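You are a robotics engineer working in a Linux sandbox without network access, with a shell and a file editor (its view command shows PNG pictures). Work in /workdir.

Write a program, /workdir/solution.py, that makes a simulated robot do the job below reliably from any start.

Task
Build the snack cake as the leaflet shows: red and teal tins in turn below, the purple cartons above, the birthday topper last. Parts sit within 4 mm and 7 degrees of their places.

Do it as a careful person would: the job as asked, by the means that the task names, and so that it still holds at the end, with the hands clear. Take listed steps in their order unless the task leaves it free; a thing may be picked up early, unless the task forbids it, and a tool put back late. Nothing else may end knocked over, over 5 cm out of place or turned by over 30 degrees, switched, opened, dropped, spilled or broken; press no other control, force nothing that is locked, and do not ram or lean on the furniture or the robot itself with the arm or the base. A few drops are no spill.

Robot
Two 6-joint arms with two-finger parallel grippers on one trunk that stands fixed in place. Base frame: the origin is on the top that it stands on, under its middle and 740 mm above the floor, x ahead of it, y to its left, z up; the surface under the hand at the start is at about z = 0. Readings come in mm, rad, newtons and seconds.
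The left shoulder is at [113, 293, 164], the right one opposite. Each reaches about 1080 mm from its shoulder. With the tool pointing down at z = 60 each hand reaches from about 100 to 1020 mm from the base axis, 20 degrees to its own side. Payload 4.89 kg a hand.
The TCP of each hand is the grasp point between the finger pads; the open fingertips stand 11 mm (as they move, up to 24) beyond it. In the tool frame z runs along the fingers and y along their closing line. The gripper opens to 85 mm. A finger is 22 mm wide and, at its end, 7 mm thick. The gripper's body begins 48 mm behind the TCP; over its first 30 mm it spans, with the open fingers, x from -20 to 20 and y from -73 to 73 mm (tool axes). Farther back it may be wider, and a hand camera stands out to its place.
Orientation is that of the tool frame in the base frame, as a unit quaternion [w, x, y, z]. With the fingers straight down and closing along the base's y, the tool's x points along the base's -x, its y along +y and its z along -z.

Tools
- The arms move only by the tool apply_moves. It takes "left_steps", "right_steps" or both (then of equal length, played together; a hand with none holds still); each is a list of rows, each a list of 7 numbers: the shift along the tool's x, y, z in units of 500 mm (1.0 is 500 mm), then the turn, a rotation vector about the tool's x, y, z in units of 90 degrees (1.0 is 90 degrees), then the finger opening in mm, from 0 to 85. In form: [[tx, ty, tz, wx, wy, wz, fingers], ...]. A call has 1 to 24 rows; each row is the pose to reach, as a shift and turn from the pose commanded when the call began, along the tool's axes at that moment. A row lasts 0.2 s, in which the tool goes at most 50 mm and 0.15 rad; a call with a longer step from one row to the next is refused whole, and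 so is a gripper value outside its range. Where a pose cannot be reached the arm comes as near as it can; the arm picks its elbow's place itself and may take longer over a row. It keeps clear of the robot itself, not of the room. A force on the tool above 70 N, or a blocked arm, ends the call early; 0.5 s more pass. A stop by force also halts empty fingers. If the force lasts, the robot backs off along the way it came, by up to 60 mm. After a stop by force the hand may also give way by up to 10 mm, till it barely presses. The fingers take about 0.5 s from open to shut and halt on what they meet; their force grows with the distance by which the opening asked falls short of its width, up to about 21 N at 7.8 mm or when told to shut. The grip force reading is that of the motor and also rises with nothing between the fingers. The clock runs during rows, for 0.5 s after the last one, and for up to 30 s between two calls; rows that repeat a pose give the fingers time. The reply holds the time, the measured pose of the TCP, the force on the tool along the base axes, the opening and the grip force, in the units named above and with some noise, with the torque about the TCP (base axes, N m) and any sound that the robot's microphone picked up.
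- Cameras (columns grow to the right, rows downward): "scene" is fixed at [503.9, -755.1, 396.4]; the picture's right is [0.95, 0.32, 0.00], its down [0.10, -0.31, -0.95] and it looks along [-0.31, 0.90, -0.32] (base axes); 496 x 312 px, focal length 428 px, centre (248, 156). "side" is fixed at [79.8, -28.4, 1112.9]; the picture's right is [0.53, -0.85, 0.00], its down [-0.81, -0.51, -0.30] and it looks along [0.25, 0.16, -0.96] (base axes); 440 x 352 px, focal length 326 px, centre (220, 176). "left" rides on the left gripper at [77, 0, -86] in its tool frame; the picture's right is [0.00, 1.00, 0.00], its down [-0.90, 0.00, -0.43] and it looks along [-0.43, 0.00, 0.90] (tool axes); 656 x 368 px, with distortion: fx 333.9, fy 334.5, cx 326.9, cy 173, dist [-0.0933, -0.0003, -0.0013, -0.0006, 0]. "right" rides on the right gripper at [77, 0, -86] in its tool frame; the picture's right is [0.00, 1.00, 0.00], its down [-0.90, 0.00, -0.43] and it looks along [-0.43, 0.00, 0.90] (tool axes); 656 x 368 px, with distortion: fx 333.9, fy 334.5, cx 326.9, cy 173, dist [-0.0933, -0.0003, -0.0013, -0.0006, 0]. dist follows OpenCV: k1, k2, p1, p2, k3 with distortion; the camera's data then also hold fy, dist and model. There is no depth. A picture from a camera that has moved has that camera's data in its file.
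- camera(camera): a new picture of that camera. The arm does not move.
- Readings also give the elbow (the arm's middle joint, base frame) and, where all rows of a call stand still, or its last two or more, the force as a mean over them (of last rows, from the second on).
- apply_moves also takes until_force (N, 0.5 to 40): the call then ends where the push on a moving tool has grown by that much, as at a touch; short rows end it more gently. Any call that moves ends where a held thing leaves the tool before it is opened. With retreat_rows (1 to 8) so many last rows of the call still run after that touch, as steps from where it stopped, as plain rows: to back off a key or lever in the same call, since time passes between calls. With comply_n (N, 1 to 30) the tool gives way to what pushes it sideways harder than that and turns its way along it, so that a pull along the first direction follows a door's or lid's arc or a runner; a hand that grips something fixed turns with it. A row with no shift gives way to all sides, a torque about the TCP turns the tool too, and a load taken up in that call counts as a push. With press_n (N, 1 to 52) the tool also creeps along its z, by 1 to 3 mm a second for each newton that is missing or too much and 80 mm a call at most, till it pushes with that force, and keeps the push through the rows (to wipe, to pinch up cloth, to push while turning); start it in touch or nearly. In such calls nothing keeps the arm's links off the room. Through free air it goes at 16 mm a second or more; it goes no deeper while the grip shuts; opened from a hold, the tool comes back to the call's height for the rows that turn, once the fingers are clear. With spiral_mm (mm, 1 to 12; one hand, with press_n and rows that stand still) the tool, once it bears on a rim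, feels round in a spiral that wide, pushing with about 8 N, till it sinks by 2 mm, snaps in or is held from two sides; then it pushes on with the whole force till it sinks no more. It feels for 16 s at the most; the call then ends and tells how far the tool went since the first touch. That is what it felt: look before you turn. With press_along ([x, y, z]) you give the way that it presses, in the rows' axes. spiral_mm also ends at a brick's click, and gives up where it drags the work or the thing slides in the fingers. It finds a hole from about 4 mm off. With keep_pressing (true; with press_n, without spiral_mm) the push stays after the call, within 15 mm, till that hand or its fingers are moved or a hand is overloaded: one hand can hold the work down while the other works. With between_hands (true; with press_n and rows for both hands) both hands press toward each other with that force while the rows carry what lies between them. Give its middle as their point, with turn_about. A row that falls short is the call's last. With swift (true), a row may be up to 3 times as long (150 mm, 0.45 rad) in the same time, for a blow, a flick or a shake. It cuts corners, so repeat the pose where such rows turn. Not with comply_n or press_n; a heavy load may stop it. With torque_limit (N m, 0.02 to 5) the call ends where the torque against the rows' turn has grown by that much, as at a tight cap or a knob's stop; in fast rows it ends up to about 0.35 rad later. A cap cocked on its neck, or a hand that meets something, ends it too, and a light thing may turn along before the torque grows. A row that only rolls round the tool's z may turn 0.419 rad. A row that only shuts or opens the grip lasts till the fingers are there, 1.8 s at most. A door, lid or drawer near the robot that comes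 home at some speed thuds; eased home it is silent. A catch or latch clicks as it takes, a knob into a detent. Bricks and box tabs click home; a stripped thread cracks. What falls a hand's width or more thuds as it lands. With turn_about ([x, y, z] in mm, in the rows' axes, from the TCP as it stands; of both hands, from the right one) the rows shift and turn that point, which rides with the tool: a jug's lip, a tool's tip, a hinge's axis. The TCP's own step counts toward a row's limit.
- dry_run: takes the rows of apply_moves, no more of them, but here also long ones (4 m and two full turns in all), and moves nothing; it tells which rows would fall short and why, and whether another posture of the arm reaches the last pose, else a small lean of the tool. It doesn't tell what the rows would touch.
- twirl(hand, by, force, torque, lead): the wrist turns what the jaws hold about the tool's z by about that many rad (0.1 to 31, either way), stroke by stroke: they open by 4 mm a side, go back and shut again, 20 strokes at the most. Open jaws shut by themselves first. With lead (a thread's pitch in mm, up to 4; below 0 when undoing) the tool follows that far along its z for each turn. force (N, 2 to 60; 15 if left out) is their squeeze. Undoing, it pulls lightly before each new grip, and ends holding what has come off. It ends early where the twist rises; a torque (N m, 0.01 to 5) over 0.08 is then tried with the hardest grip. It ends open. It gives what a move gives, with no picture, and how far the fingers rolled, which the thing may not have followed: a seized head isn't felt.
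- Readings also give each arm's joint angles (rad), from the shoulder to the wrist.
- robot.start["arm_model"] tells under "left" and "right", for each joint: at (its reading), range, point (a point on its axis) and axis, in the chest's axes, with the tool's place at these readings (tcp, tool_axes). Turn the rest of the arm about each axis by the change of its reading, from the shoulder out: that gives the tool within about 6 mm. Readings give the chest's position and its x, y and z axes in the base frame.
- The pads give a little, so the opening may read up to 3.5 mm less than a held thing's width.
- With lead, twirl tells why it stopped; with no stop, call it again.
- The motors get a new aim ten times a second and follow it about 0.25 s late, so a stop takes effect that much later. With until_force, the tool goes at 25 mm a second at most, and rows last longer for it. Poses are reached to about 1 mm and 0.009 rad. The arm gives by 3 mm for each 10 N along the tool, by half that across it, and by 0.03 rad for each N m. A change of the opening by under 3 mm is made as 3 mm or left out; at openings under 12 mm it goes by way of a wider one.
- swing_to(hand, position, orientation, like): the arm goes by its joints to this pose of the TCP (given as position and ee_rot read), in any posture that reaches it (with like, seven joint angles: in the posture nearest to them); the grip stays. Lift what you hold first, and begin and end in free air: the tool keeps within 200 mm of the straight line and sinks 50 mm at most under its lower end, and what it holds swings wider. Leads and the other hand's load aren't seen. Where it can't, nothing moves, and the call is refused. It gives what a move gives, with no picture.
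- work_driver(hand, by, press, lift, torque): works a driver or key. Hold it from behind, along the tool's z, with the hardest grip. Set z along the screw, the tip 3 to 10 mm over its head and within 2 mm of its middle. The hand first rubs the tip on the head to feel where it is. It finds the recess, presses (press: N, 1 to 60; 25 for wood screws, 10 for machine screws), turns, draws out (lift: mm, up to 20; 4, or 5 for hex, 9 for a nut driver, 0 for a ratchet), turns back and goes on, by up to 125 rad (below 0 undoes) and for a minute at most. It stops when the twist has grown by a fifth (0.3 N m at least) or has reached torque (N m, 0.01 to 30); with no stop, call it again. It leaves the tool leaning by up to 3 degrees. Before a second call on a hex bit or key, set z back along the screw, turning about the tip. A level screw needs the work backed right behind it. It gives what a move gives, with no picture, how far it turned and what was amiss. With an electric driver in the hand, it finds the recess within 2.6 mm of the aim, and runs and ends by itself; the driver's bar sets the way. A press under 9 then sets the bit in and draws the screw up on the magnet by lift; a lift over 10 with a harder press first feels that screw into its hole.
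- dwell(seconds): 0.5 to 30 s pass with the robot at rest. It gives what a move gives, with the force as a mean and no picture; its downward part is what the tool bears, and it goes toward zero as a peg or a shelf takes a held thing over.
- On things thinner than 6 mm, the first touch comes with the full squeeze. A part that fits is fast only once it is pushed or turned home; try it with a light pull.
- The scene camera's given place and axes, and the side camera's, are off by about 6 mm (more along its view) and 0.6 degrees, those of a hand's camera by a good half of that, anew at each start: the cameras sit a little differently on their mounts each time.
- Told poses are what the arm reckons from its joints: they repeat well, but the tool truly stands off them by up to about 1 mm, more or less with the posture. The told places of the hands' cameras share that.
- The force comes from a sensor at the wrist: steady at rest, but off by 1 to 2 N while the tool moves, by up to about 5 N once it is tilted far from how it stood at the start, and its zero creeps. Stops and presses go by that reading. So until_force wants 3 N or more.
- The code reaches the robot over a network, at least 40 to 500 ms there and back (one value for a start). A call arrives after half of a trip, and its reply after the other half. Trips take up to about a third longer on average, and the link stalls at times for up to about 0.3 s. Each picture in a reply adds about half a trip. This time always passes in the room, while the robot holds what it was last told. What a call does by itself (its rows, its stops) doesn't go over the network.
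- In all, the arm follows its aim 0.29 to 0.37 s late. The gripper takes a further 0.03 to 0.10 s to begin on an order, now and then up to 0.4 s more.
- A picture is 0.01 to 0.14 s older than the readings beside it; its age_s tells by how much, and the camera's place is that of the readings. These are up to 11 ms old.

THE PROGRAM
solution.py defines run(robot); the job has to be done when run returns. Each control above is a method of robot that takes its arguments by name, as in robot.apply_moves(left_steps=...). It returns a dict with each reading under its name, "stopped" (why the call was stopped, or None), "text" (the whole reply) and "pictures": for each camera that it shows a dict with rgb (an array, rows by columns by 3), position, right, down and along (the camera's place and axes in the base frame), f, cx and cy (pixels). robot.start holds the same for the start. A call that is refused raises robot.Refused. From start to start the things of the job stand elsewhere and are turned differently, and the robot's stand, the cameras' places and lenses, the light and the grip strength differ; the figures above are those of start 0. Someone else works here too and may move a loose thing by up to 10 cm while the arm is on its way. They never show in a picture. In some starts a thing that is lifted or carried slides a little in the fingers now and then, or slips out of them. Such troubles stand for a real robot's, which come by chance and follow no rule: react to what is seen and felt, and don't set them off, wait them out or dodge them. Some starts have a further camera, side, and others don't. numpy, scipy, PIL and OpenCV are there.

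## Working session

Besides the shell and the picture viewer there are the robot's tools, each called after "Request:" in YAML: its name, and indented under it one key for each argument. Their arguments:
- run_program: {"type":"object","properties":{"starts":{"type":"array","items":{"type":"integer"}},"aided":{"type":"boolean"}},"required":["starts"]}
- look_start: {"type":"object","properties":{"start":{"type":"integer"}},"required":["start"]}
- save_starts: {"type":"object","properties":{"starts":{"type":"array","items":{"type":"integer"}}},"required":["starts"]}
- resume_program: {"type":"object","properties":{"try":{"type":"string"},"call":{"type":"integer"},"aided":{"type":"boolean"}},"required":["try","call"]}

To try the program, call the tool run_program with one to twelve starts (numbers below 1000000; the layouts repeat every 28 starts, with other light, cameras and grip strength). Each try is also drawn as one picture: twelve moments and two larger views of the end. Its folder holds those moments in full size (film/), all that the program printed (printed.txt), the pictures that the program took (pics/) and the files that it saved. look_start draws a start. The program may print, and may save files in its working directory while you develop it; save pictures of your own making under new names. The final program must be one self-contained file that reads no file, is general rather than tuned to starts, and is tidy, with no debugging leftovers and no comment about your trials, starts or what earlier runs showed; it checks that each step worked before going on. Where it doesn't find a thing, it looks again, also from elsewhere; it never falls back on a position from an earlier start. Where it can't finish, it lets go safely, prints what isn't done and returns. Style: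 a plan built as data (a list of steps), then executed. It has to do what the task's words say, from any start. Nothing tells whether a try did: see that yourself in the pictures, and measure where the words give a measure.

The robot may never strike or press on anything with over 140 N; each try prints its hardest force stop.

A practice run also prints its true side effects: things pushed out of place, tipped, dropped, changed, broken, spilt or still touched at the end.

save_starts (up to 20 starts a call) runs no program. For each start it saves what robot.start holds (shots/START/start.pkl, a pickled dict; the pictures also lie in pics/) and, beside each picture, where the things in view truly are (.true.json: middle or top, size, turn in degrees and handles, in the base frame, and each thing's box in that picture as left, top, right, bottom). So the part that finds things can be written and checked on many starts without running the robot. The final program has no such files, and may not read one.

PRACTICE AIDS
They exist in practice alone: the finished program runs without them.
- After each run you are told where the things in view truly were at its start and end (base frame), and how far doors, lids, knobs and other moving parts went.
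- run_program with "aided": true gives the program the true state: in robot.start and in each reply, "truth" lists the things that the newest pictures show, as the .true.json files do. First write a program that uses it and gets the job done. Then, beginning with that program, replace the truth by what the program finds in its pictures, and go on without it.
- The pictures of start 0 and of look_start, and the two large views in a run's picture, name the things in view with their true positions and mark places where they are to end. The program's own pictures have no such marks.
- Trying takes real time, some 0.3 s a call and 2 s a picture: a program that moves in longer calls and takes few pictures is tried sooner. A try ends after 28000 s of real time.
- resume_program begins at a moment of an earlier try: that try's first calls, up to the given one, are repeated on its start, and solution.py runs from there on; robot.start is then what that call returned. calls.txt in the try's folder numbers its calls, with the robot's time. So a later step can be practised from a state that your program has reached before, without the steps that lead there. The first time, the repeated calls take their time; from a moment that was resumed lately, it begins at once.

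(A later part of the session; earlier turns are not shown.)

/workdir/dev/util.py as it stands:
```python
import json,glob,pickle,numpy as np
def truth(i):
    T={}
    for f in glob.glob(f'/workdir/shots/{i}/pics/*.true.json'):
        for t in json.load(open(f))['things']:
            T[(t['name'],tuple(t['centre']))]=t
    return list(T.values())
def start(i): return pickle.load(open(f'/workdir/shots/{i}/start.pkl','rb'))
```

```bash
cd /workdir/dev; python3 -c "
from util import *
from collections import Counter
for i in range(40):
    T=truth(i)
    c=Counter((t['name'],tuple(int(x) for x in t.get('size',[]))) for t in T)
    print(i,'; '.join(f'{n} {k[0][:12]} {k[1]}'.replace(', ',',') for k,n in sorted(c.items())))
    for t in T:
        if 'size' not in t or t.get('tilt'): print('     ',t)
"
cat > lay.py <<'E'
from util import *
import cv2
ims=[]
for i in range(40):
    im=np.full((330,380,3),255,np.uint8)
    def P(x,y): return (int(230-y*0.22),int(230-x*0.22))
    for g in range(-400,1100,200):
        cv2.line(im,P(g,-1500),P(g,1500),(230,230,230)); cv2.line(im,P(-1500,g),P(1500,g),(230,230,230))
    cv2.circle(im,P(0,0),3,(0,0,0),-1)
    cv2.circle(im,P(60,420),16,(100,100,100),1);cv2.circle(im,P(60,-420),16,(100,100,100),1)
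    for t in truth(i):
        n=t['name'];col={'red':(0,0,255),'tea':(160,160,0),'plu':(160,0,120),'rou':(0,180,220),'mid':(0,140,220),'top':(0,90,220),'bir':(0,200,0),'squ':(0,0,0),'lea':(150,150,150)}.get(n[:3],(255,0,0))
        x,y,_=t['centre'];a=np.radians(t.get('yaw',0));s=t.get('size',[10,10,10])
        if n[:3] in('red','tea','rou','mid','top'): cv2.circle(im,P(x,y),int(s[0]*0.11),col,2)
        else:
            pts=[P(x+u*s[0]/2*np.cos(a)-v*s[1]/2*np.sin(a),y+u*s[0]/2*np.sin(a)+v*s[1]/2*np.cos(a)) for u,v in((1,1),(1,-1),(-1,-1),(-1,1))]
            cv2.polylines(im,[np.array(pts)],True,col,2)
    cv2.putText(im,str(i),(5,20),0,0.7,(0,0,0),2);cv2.rectangle(im,(0,0),(379,329),(0,0,0))
    ims.append(im)
for k in range(2):
    cv2.imwrite(f'lay{k}.png',np.vstack([np.hstack(ims[k*20+r*5:k*20+r*5+5]) for r in range(4)]))
E
python3 lay.py
```

```text
0 1 birthday top (64,6,104); 1 leaflet (420,193,265); 1 middle tier (144,144,83); 4 plum drop ca (36,20,62); 3 red wafer ro (42,42,89); 1 round cake b (200,200,38); 1 square pilla (30,30,104); 3 teal wafer r (42,42,89); 1 top tier (92,92,44)
1 1 birthday top (64,6,104); 1 leaflet (420,193,265); 1 middle tier (144,144,83); 4 plum drop ca (36,20,62); 3 red wafer ro (42,42,89); 1 round cake b (200,200,38); 1 square pilla (30,30,104); 3 teal wafer r (42,42,89); 1 top tier (92,92,44)
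2 1 birthday top (64,6,104); 1 leaflet (420,193,265); 1 middle tier (144,144,83); 4 plum drop ca (36,20,62); 3 red wafer ro (42,42,89); 1 round cake b (200,200,38); 1 square pilla (30,30,104); 3 teal wafer r (42,42,89); 1 top tier (92,92,44)
3 1 birthday top (64,6,104); 1 leaflet (420,193,265); 1 middle tier (144,144,83); 4 plum drop ca (36,20,62); 3 red wafer ro (42,42,89); 1 round cake b (200,200,38); 1 square pilla (30,30,104); 3 teal wafer r (42,42,89); 1 top tier (92,92,44)
4 1 birthday top (64,6,104); 1 ceiling ligh (); 1 middle tier (144,144,83); 4 plum drop ca (36,20,62); 3 red wafer ro (42,42,89); 1 round cake b (200,200,38); 1 square pilla (30,30,104); 3 teal wafer r (42,42,89); 1 top tier (92,92,44)
      {'name': 'ceiling light switch rocker', 'centre': [734.0, 400.0, 403.0], 'handles': [[734.0, 400.0, 383.0]], 'moves': 'turns', 'axis': [0.0, -1.0, 0.0], 'pivot': [735.0, 400.0, 403.0], 'now': 7.0, 'shut_open': [-7.0, 7.0]}
5 1 birthday top (64,6,104); 1 leaflet (420,193,265); 1 middle tier (144,144,83); 4 plum drop ca (36,20,62); 3 red wafer ro (42,42,89); 1 round cake b (200,200,38); 1 square pilla (30,30,104); 3 teal wafer r (42,42,89); 1 top tier (92,92,44)
6 1 birthday top (64,6,104); 1 middle tier (144,144,83); 4 plum drop ca (36,20,62); 3 red wafer ro (42,42,89); 1 round cake b (200,200,38); 1 square pilla (30,30,104); 3 teal wafer r (42,42,89); 1 top tier (92,92,44); 1 topper holde (60,50,30)
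7 1 birthday top (64,6,104); 1 ceiling ligh (); 1 middle tier (144,144,83); 4 plum drop ca (36,20,62); 3 red wafer ro (42,42,89); 1 round cake b (200,200,38); 1 square pilla (30,30,104); 3 teal wafer r (42,42,89); 1 top tier (92,92,44)
      {'name': 'ceiling light switch rocker', 'centre': [734.0, 400.0, 403.0], 'handles': [[734.0, 400.0, 383.0]], 'moves': 'turns', 'axis': [0.0, -1.0, 0.0], 'pivot': [735.0, 400.0, 403.0], 'now': 7.0, 'shut_open': [-7.0, 7.0]}
8 1 birthday top (64,6,104); 1 leaflet (420,193,265); 1 middle tier (144,144,83); 4 plum drop ca (36,20,62); 3 red wafer ro (42,42,89); 1 round cake b (200,200,38); 1 square pilla (30,30,104); 3 teal wafer r (42,42,89); 1 top tier (92,92,44)
9 1 birthday top (64,6,104); 1 middle tier (144,144,83); 3 plum drop ca (36,20,62); 3 red wafer ro (42,42,89); 1 round cake b (200,200,38); 1 square pilla (30,30,104); 3 teal wafer r (42,42,89); 1 top tier (92,92,44)
10 1 birthday top (64,6,104); 1 ceiling ligh (); 1 middle tier (144,144,83); 4 plum drop ca (36,20,62); 3 red wafer ro (42,42,89); 1 round cake b (200,200,38); 1 square pilla (30,30,104); 3 teal wafer r (42,42,89); 1 top tier (92,92,44)
      {'name': 'ceiling light switch rocker', 'centre': [684.0, 550.0, 403.0], 'handles': [[684.0, 550.0, 383.0]], 'moves': 'turns', 'axis': [0.0, -1.0, 0.0], 'pivot': [685.0, 550.0, 403.0], 'now': 7.0, 'shut_open': [-7.0, 7.0]}
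11 1 birthday top (64,6,104); 1 middle tier (144,144,83); 4 plum drop ca (36,20,62); 3 red wafer ro (42,42,89); 1 round cake b (200,200,38); 1 square pilla (30,30,104); 3 teal wafer r (42,42,89); 1 top tier (92,92,44); 1 topper holde (60,50,30)
12 1 birthday top (64,6,104); 1 ceiling ligh (); 1 middle tier (144,144,83); 4 plum drop ca (36,20,62); 3 red wafer ro (42,42,89); 1 round cake b (200,200,38); 1 square pilla (30,30,104); 3 teal wafer r (42,42,89); 1 top tier (92,92,44)
      {'name': 'ceiling light switch rocker', 'centre': [734.0, 400.0, 403.0], 'handles': [[734.0, 400.0, 383.0]], 'moves': 'turns', 'axis': [0.0, -1.0, 0.0], 'pivot': [735.0, 400.0, 403.0], 'now': 7.0, 'shut_open': [-7.0, 7.0]}
13 1 birthday top (64,6,104); 1 middle tier (144,144,83); 4 plum drop ca (36,20,62); 3 red wafer ro (42,42,89); 1 round cake b (200,200,38); 1 square pilla (30,30,104); 3 teal wafer r (42,42,89); 1 top tier (92,92,44); 1 topper holde (60,50,30)
14 1 birthday top (64,6,104); 1 leaflet (420,193,265); 1 middle tier (144,144,83); 4 plum drop ca (36,20,62); 3 red wafer ro (42,42,89); 1 round cake b (200,200,38); 1 square pilla (30,30,104); 3 teal wafer r (42,42,89); 1 top tier (92,92,44)
15 1 birthday top (64,6,104); 1 ceiling ligh (); 1 middle tier (144,144,83); 4 plum drop ca (36,20,62); 3 red wafer ro (42,42,89); 1 round cake b (200,200,38); 1 square pilla (30,30,104); 3 teal wafer r (42,42,89); 1 top tier (92,92,44)
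      {'name': 'ceiling light switch rocker', 'centre': [734.0, 400.0, 403.0], 'handles': [[734.0, 400.0, 383.0]], 'moves': 'turns', 'axis': [0.0, -1.0, 0.0], 'pivot': [735.0, 400.0, 403.0], 'now': 7.0, 'shut_open': [-7.0, 7.0]}
16 1 birthday top (64,6,104); 1 leaflet (420,193,265); 1 middle tier (144,144,83); 4 plum drop ca (36,20,62); 3 red wafer ro (42,42,89); 1 round cake b (200,200,38); 1 square pilla (30,30,104); 3 teal wafer r (42,42,89); 1 top tier (92,92,44)
17 1 birthday top (64,6,104); 1 middle tier (144,144,83); 4 plum drop ca (36,20,62); 3 red wafer ro (42,42,89); 1 round cake b (200,200,38); 1 square pilla (30,30,104); 3 teal wafer r (42,42,89); 1 top tier (92,92,44); 1 topper holde (60,50,30)
18 1 birthday top (64,6,104); 1 middle tier (144,144,83); 4 plum drop ca (36,20,62); 3 red wafer ro (42,42,89); 1 round cake b (200,200,38); 1 square pilla (30,30,104); 3 teal wafer r (42,42,89); 1 top tier (92,92,44); 1 topper holde (60,50,30)
19 1 birthday top (64,6,104); 1 leaflet (420,193,265); 1 middle tier (144,144,83); 4 plum drop ca (36,20,62); 3 red wafer ro (42,42,89); 1 round cake b (200,200,38); 1 square pilla (30,30,104); 3 teal wafer r (42,42,89); 1 top tier (92,92,44)
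20 1 birthday top (64,6,104); 1 ceiling ligh (); 1 middle tier (144,144,83); 4 plum drop ca (36,20,62); 3 red wafer ro (42,42,89); 1 round cake b (200,200,38); 1 square pilla (30,30,104); 3 teal wafer r (42,42,89); 1 top tier (92,92,44)
      {'name': 'ceiling light switch rocker', 'centre': [734.0, 400.0, 403.0], 'handles': [[734.0, 400.0, 383.0]], 'moves': 'turns', 'axis': [0.0, -1.0, 0.0], 'pivot': [735.0, 400.0, 403.0], 'now': 7.0, 'shut_open': [-7.0, 7.0]}
21 1 birthday top (64,6,104); 1 leaflet (420,193,265); 1 middle tier (144,144,83); 4 plum drop ca (36,20,62); 3 red wafer ro (42,42,89); 1 round cake b (200,200,38); 1 square pilla (30,30,104); 3 teal wafer r (42,42,89); 1 top tier (92,92,44)
22 1 birthday top (64,6,104); 1 leaflet (420,193,265); 1 middle tier (144,144,83); 4 plum drop ca (36,20,62); 3 red wafer ro (42,42,89); 1 round cake b (200,200,38); 1 square pilla (30,30,104); 3 teal wafer r (42,42,89); 1 top tier (92,92,44)
23 1 birthday top (64,6,104); 1 leaflet (420,193,265); 1 middle tier (144,144,83); 4 plum drop ca (36,20,62); 3 red wafer ro (42,42,89); 1 round cake b (200,200,38); 1 square pilla (30,30,104); 3 teal wafer r (42,42,89); 1 top tier (92,92,44)
24 1 birthday top (64,6,104); 1 ceiling ligh (); 1 middle tier (144,144,83); 4 plum drop ca (36,20,62); 3 red wafer ro (42,42,89); 1 round cake b (200,200,38); 1 square pilla (30,30,104); 3 teal wafer r (42,42,89); 1 top tier (92,92,44)
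      {'name': 'ceiling light switch rocker', 'centre': [734.0, 400.0, 403.0], 'handles': [[734.0, 400.0, 383.0]], 'moves': 'turns', 'axis': [0.0, -1.0, 0.0], 'pivot': [735.0, 400.0, 403.0], 'now': 7.0, 'shut_open': [-7.0, 7.0]}
25 1 birthday top (64,6,104); 1 middle tier (144,144,83); 4 plum drop ca (36,20,62); 3 red wafer ro (42,42,89); 1 round cake b (200,200,38); 1 square pilla (30,30,104); 3 teal wafer r (42,42,89); 1 top tier (92,92,44); 1 topper holde (60,50,30)
26 1 birthday top (64,6,104); 1 ceiling ligh (); 1 middle tier (144,144,83); 4 plum drop ca (36,20,62); 3 red wafer ro (42,42,89); 1 round cake b (200,200,38); 1 square pilla (30,30,104); 3 teal wafer r (42,42,89); 1 top tier (92,92,44)
      {'name': 'ceiling light switch rocker', 'centre': [734.0, 400.0, 403.0], 'handles': [[734.0, 400.0, 383.0]], 'moves': 'turns', 'axis': [0.0, -1.0, 0.0], 'pivot': [735.0, 400.0, 403.0], 'now': 7.0, 'shut_open': [-7.0, 7.0]}
27 1 birthday top (64,6,104); 1 middle tier (144,144,83); 4 plum drop ca (36,20,62); 3 red wafer ro (42,42,89); 1 round cake b (200,200,38); 1 square pilla (30,30,104); 3 teal wafer r (42,42,89); 1 top tier (92,92,44); 1 topper holde (60,50,30)
28 1 birthday top (64,6,104); 1 leaflet (420,193,265); 1 middle tier (144,144,83); 4 plum drop ca (36,20,62); 3 red wafer ro (42,42,89); 1 round cake b (200,200,38); 1 square pilla (30,30,104); 3 teal wafer r (42,42,89); 1 top tier (92,92,44)
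29 1 birthday top (64,6,104); 1 ceiling ligh (); 1 middle tier (144,144,83); 4 plum drop ca (36,20,62); 3 red wafer ro (42,42,89); 1 round cake b (200,200,38); 1 square pilla (30,30,104); 3 teal wafer r (42,42,89); 1 top tier (92,92,44)
      {'name': 'ceiling light switch rocker', 'centre': [734.0, 500.0, 403.0], 'handles': [[734.0, 500.0, 383.0]], 'moves': 'turns', 'axis': [0.0, -1.0, 0.0], 'pivot': [735.0, 500.0, 403.0], 'now': 7.0, 'shut_open': [-7.0, 7.0]}
30 1 birthday top (64,6,104); 1 leaflet (420,193,265); 1 middle tier (144,144,83); 4 plum drop ca (36,20,62); 3 red wafer ro (42,42,89); 1 round cake b (200,200,38); 1 square pilla (30,30,104); 3 teal wafer r (42,42,89); 1 top tier (92,92,44)
31 1 birthday top (64,6,104); 1 leaflet (420,193,265); 1 middle tier (144,144,83); 4 plum drop ca (36,20,62); 3 red wafer ro (42,42,89); 1 round cake b (200,200,38); 1 square pilla (30,30,104); 3 teal wafer r (42,42,89); 1 top tier (92,92,44)
32 1 birthday top (64,6,104); 1 leaflet (420,193,265); 1 middle tier (144,144,83); 4 plum drop ca (36,20,62); 3 red wafer ro (42,42,89); 1 round cake b (200,200,38); 1 square pilla (30,30,104); 3 teal wafer r (42,42,89); 1 top tier (92,92,44)
33 1 birthday top (64,6,104); 1 leaflet (420,193,265); 1 middle tier (144,144,83); 4 plum drop ca (36,20,62); 3 red wafer ro (42,42,89); 1 round cake b (200,200,38); 1 square pilla (30,30,104); 3 teal wafer r (42,42,89); 1 top tier (92,92,44)
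34 1 birthday top (64,6,104); 1 middle tier (144,144,83); 4 plum drop ca (36,20,62); 3 red wafer ro (42,42,89); 1 round cake b (200,200,38); 1 square pilla (30,30,104); 3 teal wafer r (42,42,89); 1 top tier (92,92,44); 1 topper holde (60,50,30)
35 1 birthday top (64,6,104); 1 leaflet (420,193,265); 1 middle tier (144,144,83); 4 plum drop ca (36,20,62); 3 red wafer ro (42,42,89); 1 round cake b (200,200,38); 1 square pilla (30,30,104); 3 teal wafer r (42,42,89); 1 top tier (92,92,44)
36 1 birthday top (64,6,104); 1 door lever (); 1 middle tier (144,144,83); 4 plum drop ca (36,20,62); 3 red wafer ro (42,42,89); 1 round cake b (200,200,38); 1 square pilla (30,30,104); 3 teal wafer r (42,42,89); 1 top tier (92,92,44)
      {'name': 'door lever', 'centre': [772.0, 711.0, 281.0], 'handles': [[694.0, 742.0, 282.0]], 'moves': 'turns', 'axis': [-1.0, 0.0, 0.0], 'pivot': [752.0, 672.0, 280.0], 'now': -0.0, 'shut_open': [0.0, 40.0], 'box': [663, 327, 675, 350]}
37 1 birthday top (64,6,104); 1 middle tier (144,144,83); 4 plum drop ca (36,20,62); 3 red wafer ro (42,42,89); 1 round cake b (200,200,38); 1 square pilla (30,30,104); 3 teal wafer r (42,42,89); 1 top tier (92,92,44)
38 1 birthday top (64,6,104); 1 leaflet (420,193,265); 1 middle tier (144,144,83); 4 plum drop ca (36,20,62); 3 red wafer ro (42,42,89); 1 round cake b (200,200,38); 1 square pilla (30,30,104); 3 teal wafer r (42,42,89); 1 top tier (92,92,44)
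39 1 birthday top (64,6,104); 1 middle tier (144,144,83); 4 plum drop ca (36,20,62); 3 red wafer ro (42,42,89); 1 round cake b (200,200,38); 1 square pilla (30,30,104); 3 teal wafer r (42,42,89); 1 topper holde (60,50,30); 1 yellow t-shi ()
      {'name': 'yellow t-shirt', 'centre': [307.0, -419.0, 32.0], 'corners': [[208.0, -375.0, 2.0], [378.0, -519.0, 4.0], [408.0, -470.0, 4.0], [260.0, -302.0, 8.0]], 'top_z': 111.0, 'own_corners': [[386.0, -415.0, 1.0], [314.0, -423.0, 1.0], [258.0, -321.0, 1.0], [362.0, -496.0, 1.0]], 'lies_open': 0.2, 'neck': [223.0, -397.0, 5.0]}
```

View /workdir/dev/lay0.png

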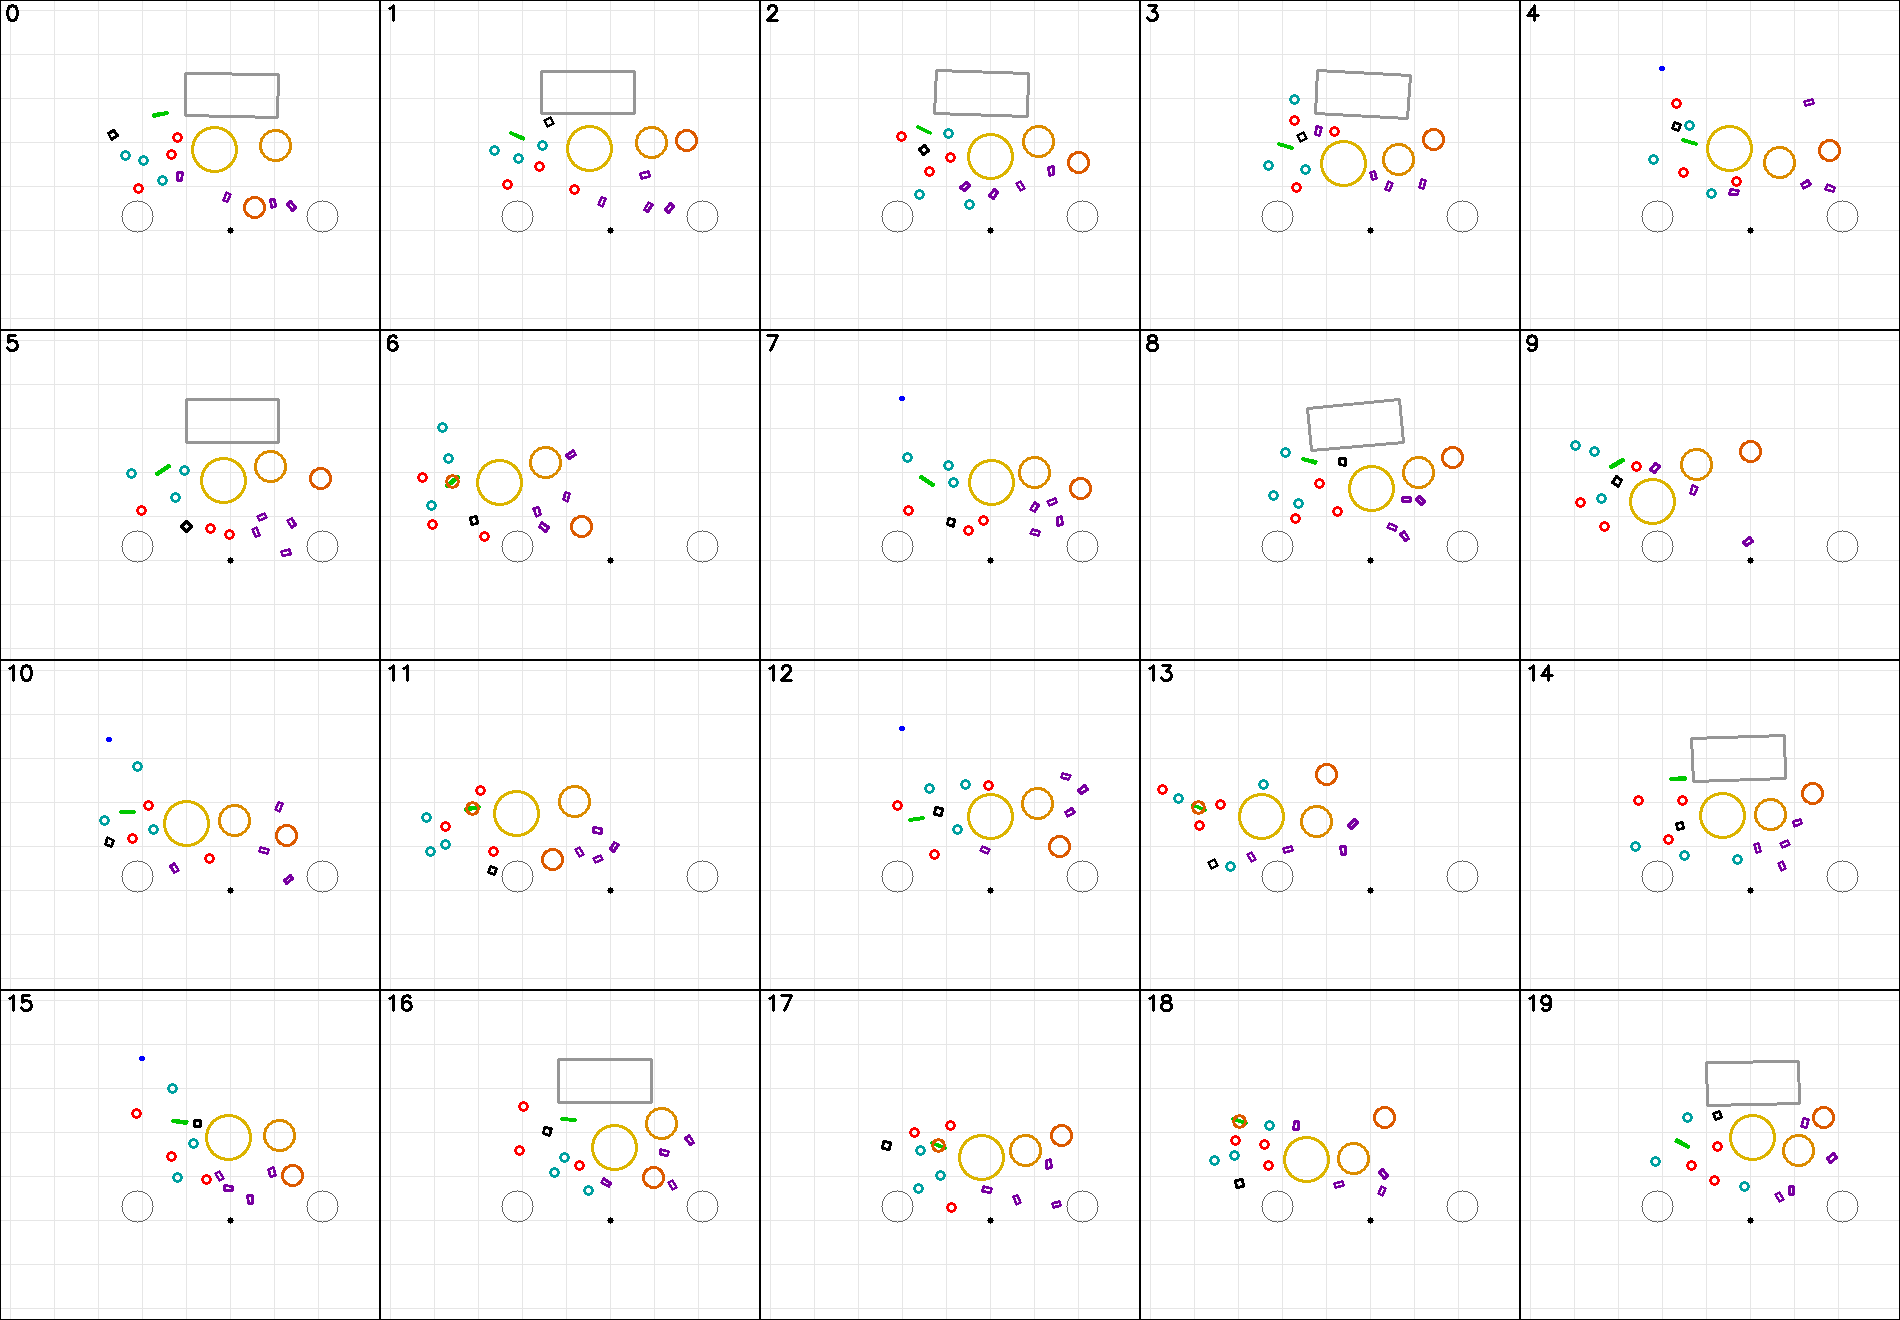

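View /workdir/dev/lay1.png

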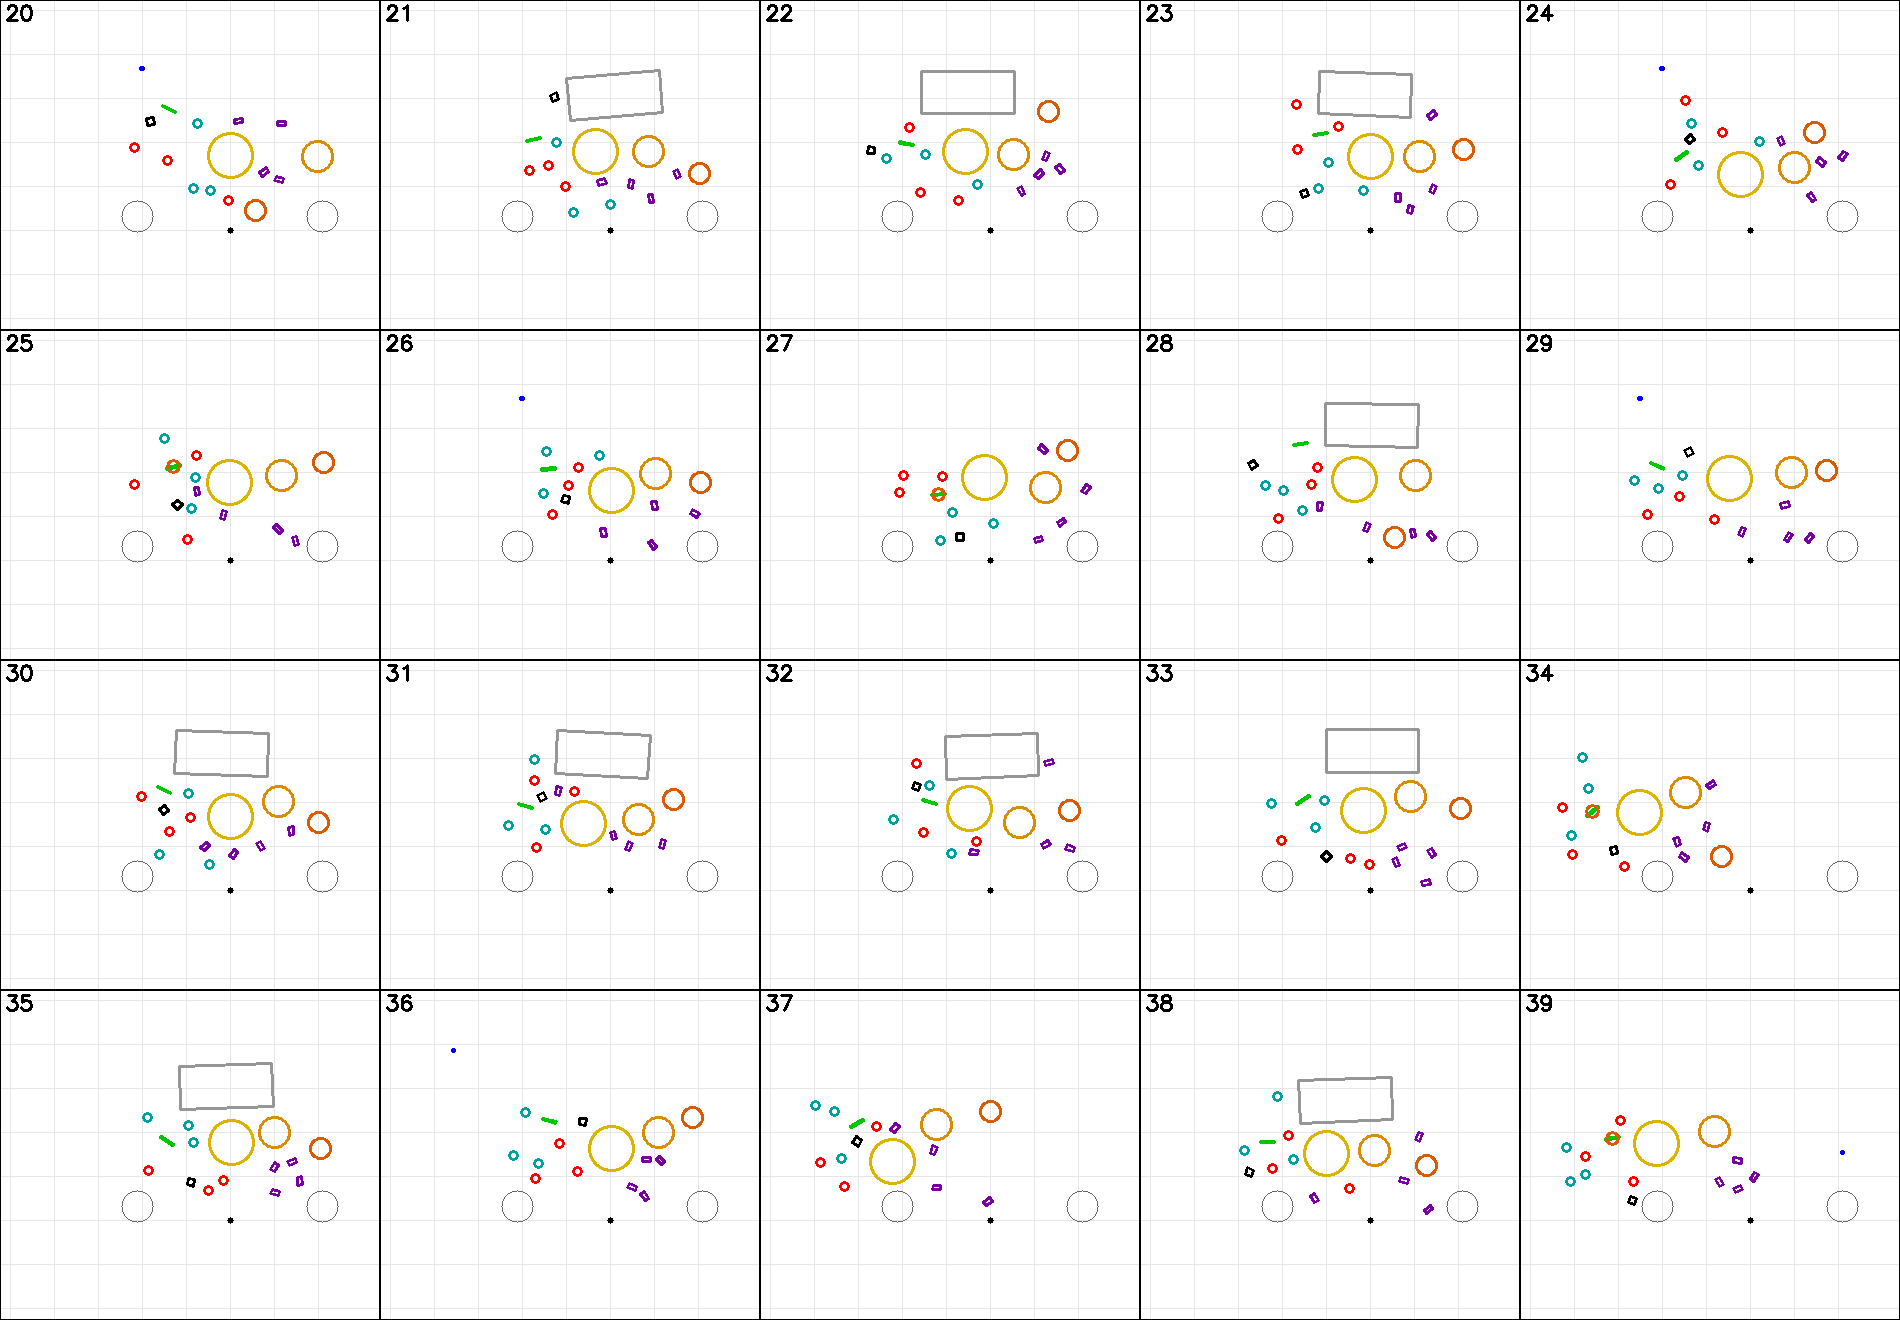

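```bash
cd /workdir/dev; python3 - <<'E'
from util import *
import cv2
for cam,n in (('scene',4),('side',4)):
    for k in range(1):
        ims=[]
        for i in [1,2,3,4,5,6,7,8,9,10,11,13,17,18,25,39]:
            im=start(i)['pictures'][cam]['rgb'][:,:,::-1].copy()
            cv2.putText(im,str(i),(5,20),0,0.7,(0,0,255),2)
            ims.append(im)
        cv2.imwrite(f'{cam}{k}.png',np.vstack([np.hstack(ims[r*4:r*4+4]) for r in range(4)]))
E
```

```text
(no output)
```

View /workdir/dev/scene0.png

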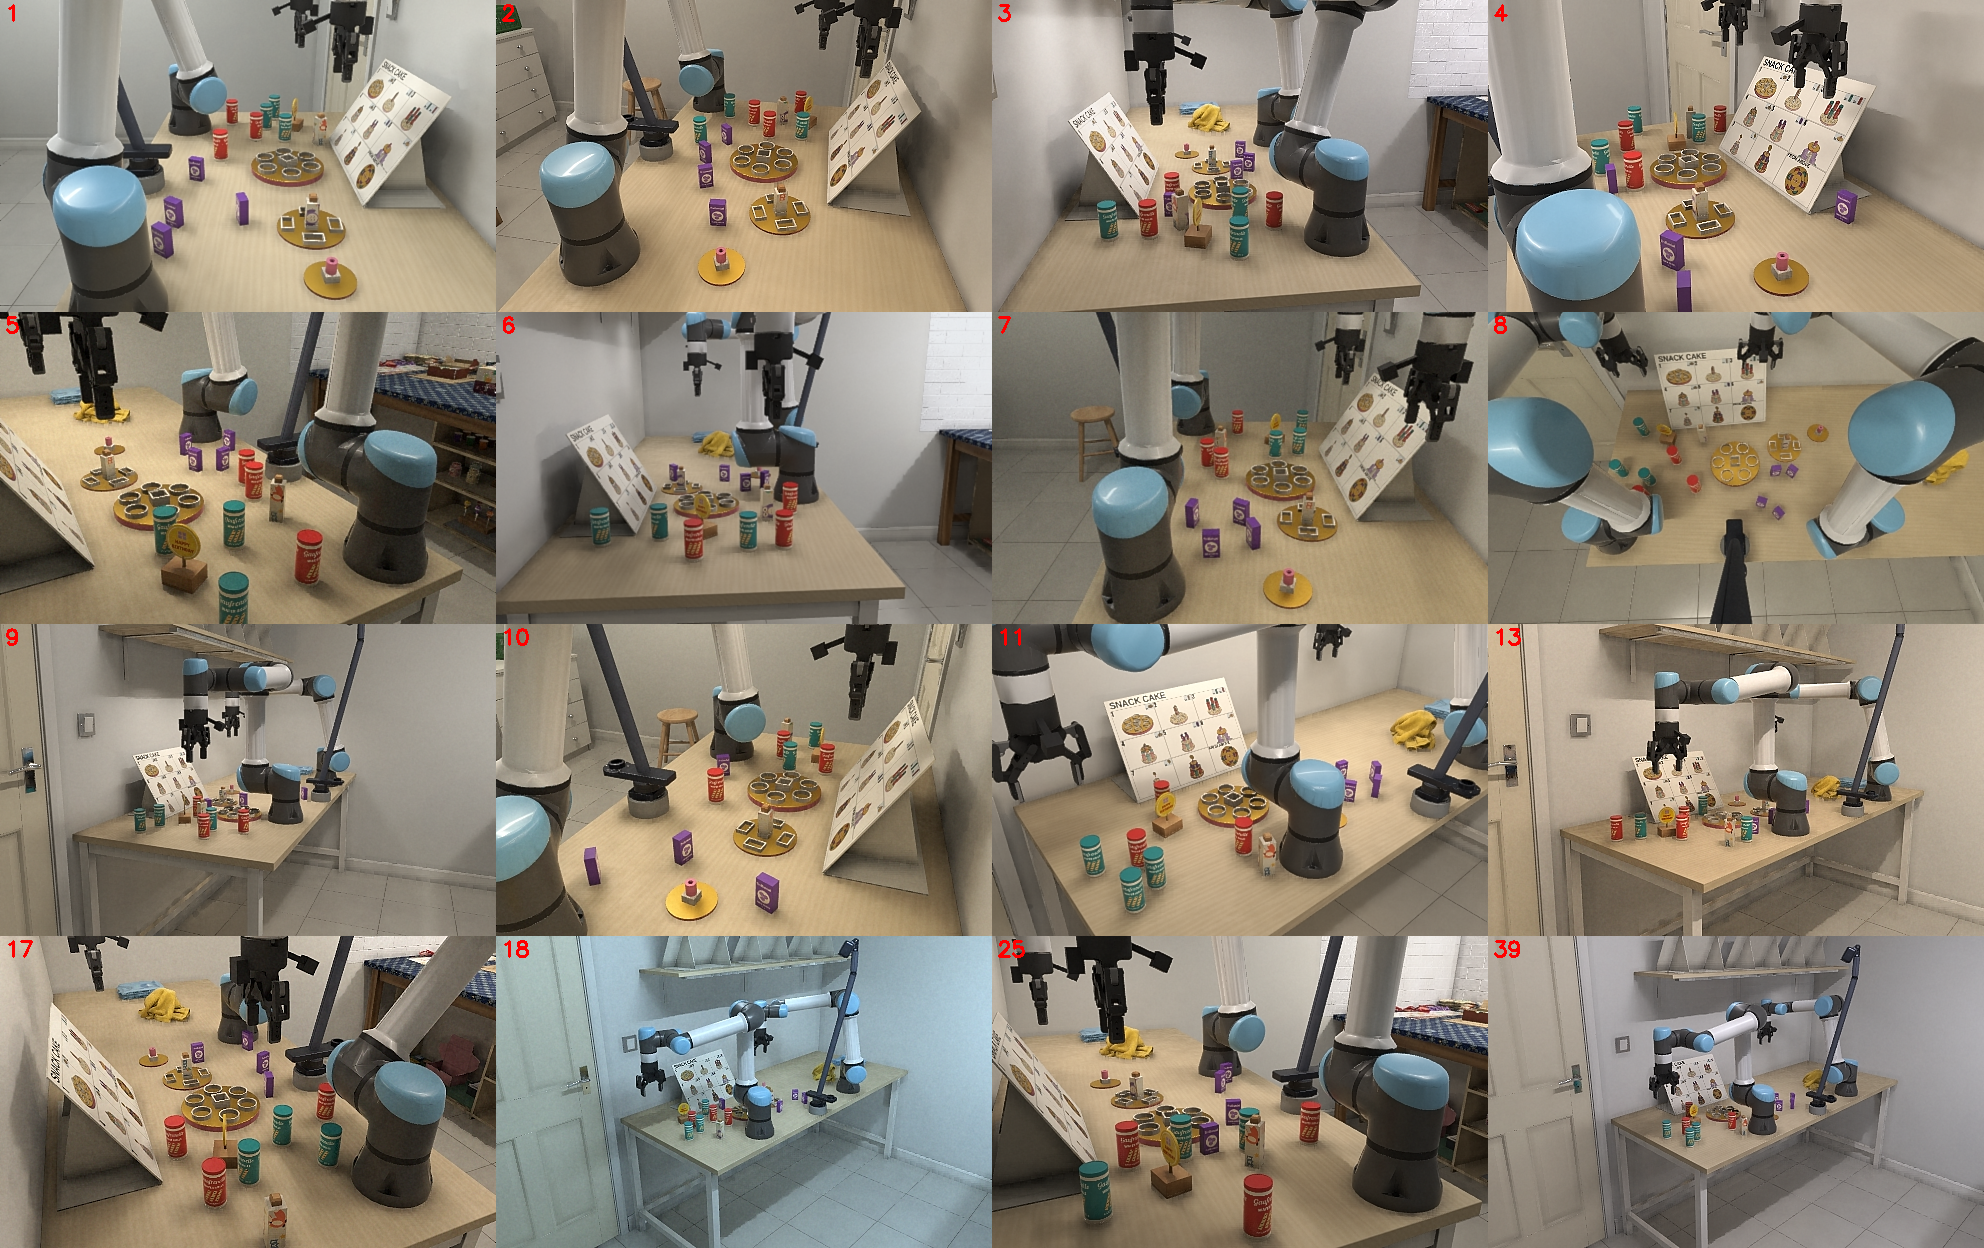

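View /workdir/dev/side0.png

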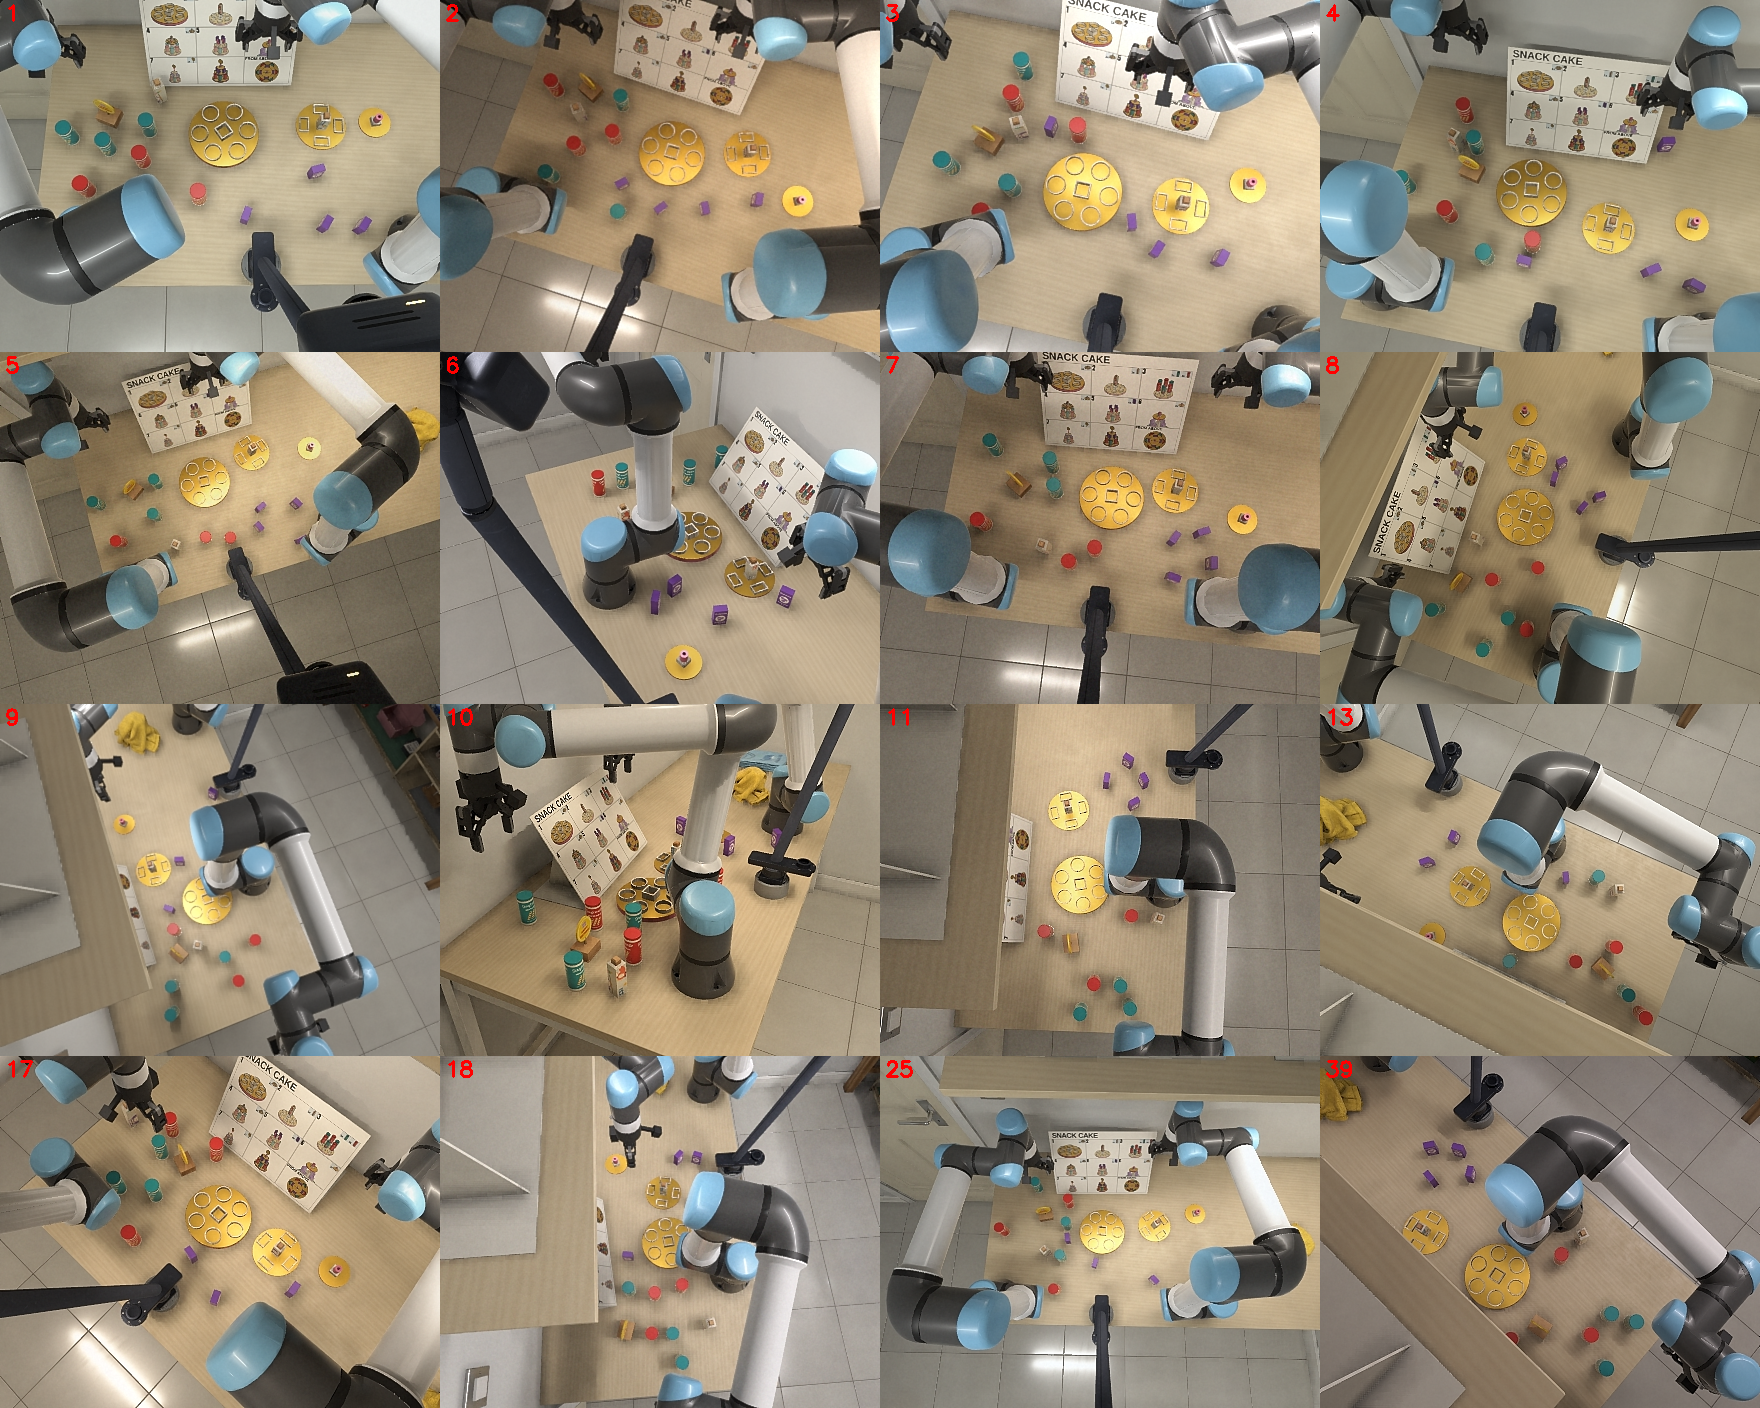

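```bash
cd /workdir/dev; python3 - <<'E'
from util import *
import cv2
ims=[]
for i in [1,3,5,16,21,28]:
    im=start(i)['pictures']['right']['rgb'][::-1,::-1,::-1].copy()
    ims.append(cv2.resize(im,None,fx=1.4,fy=1.4,interpolation=cv2.INTER_CUBIC))
cv2.imwrite('a.png',np.vstack([np.hstack(ims[r*2:r*2+2]) for r in range(3)]))
E
```

```text
(no output)
```

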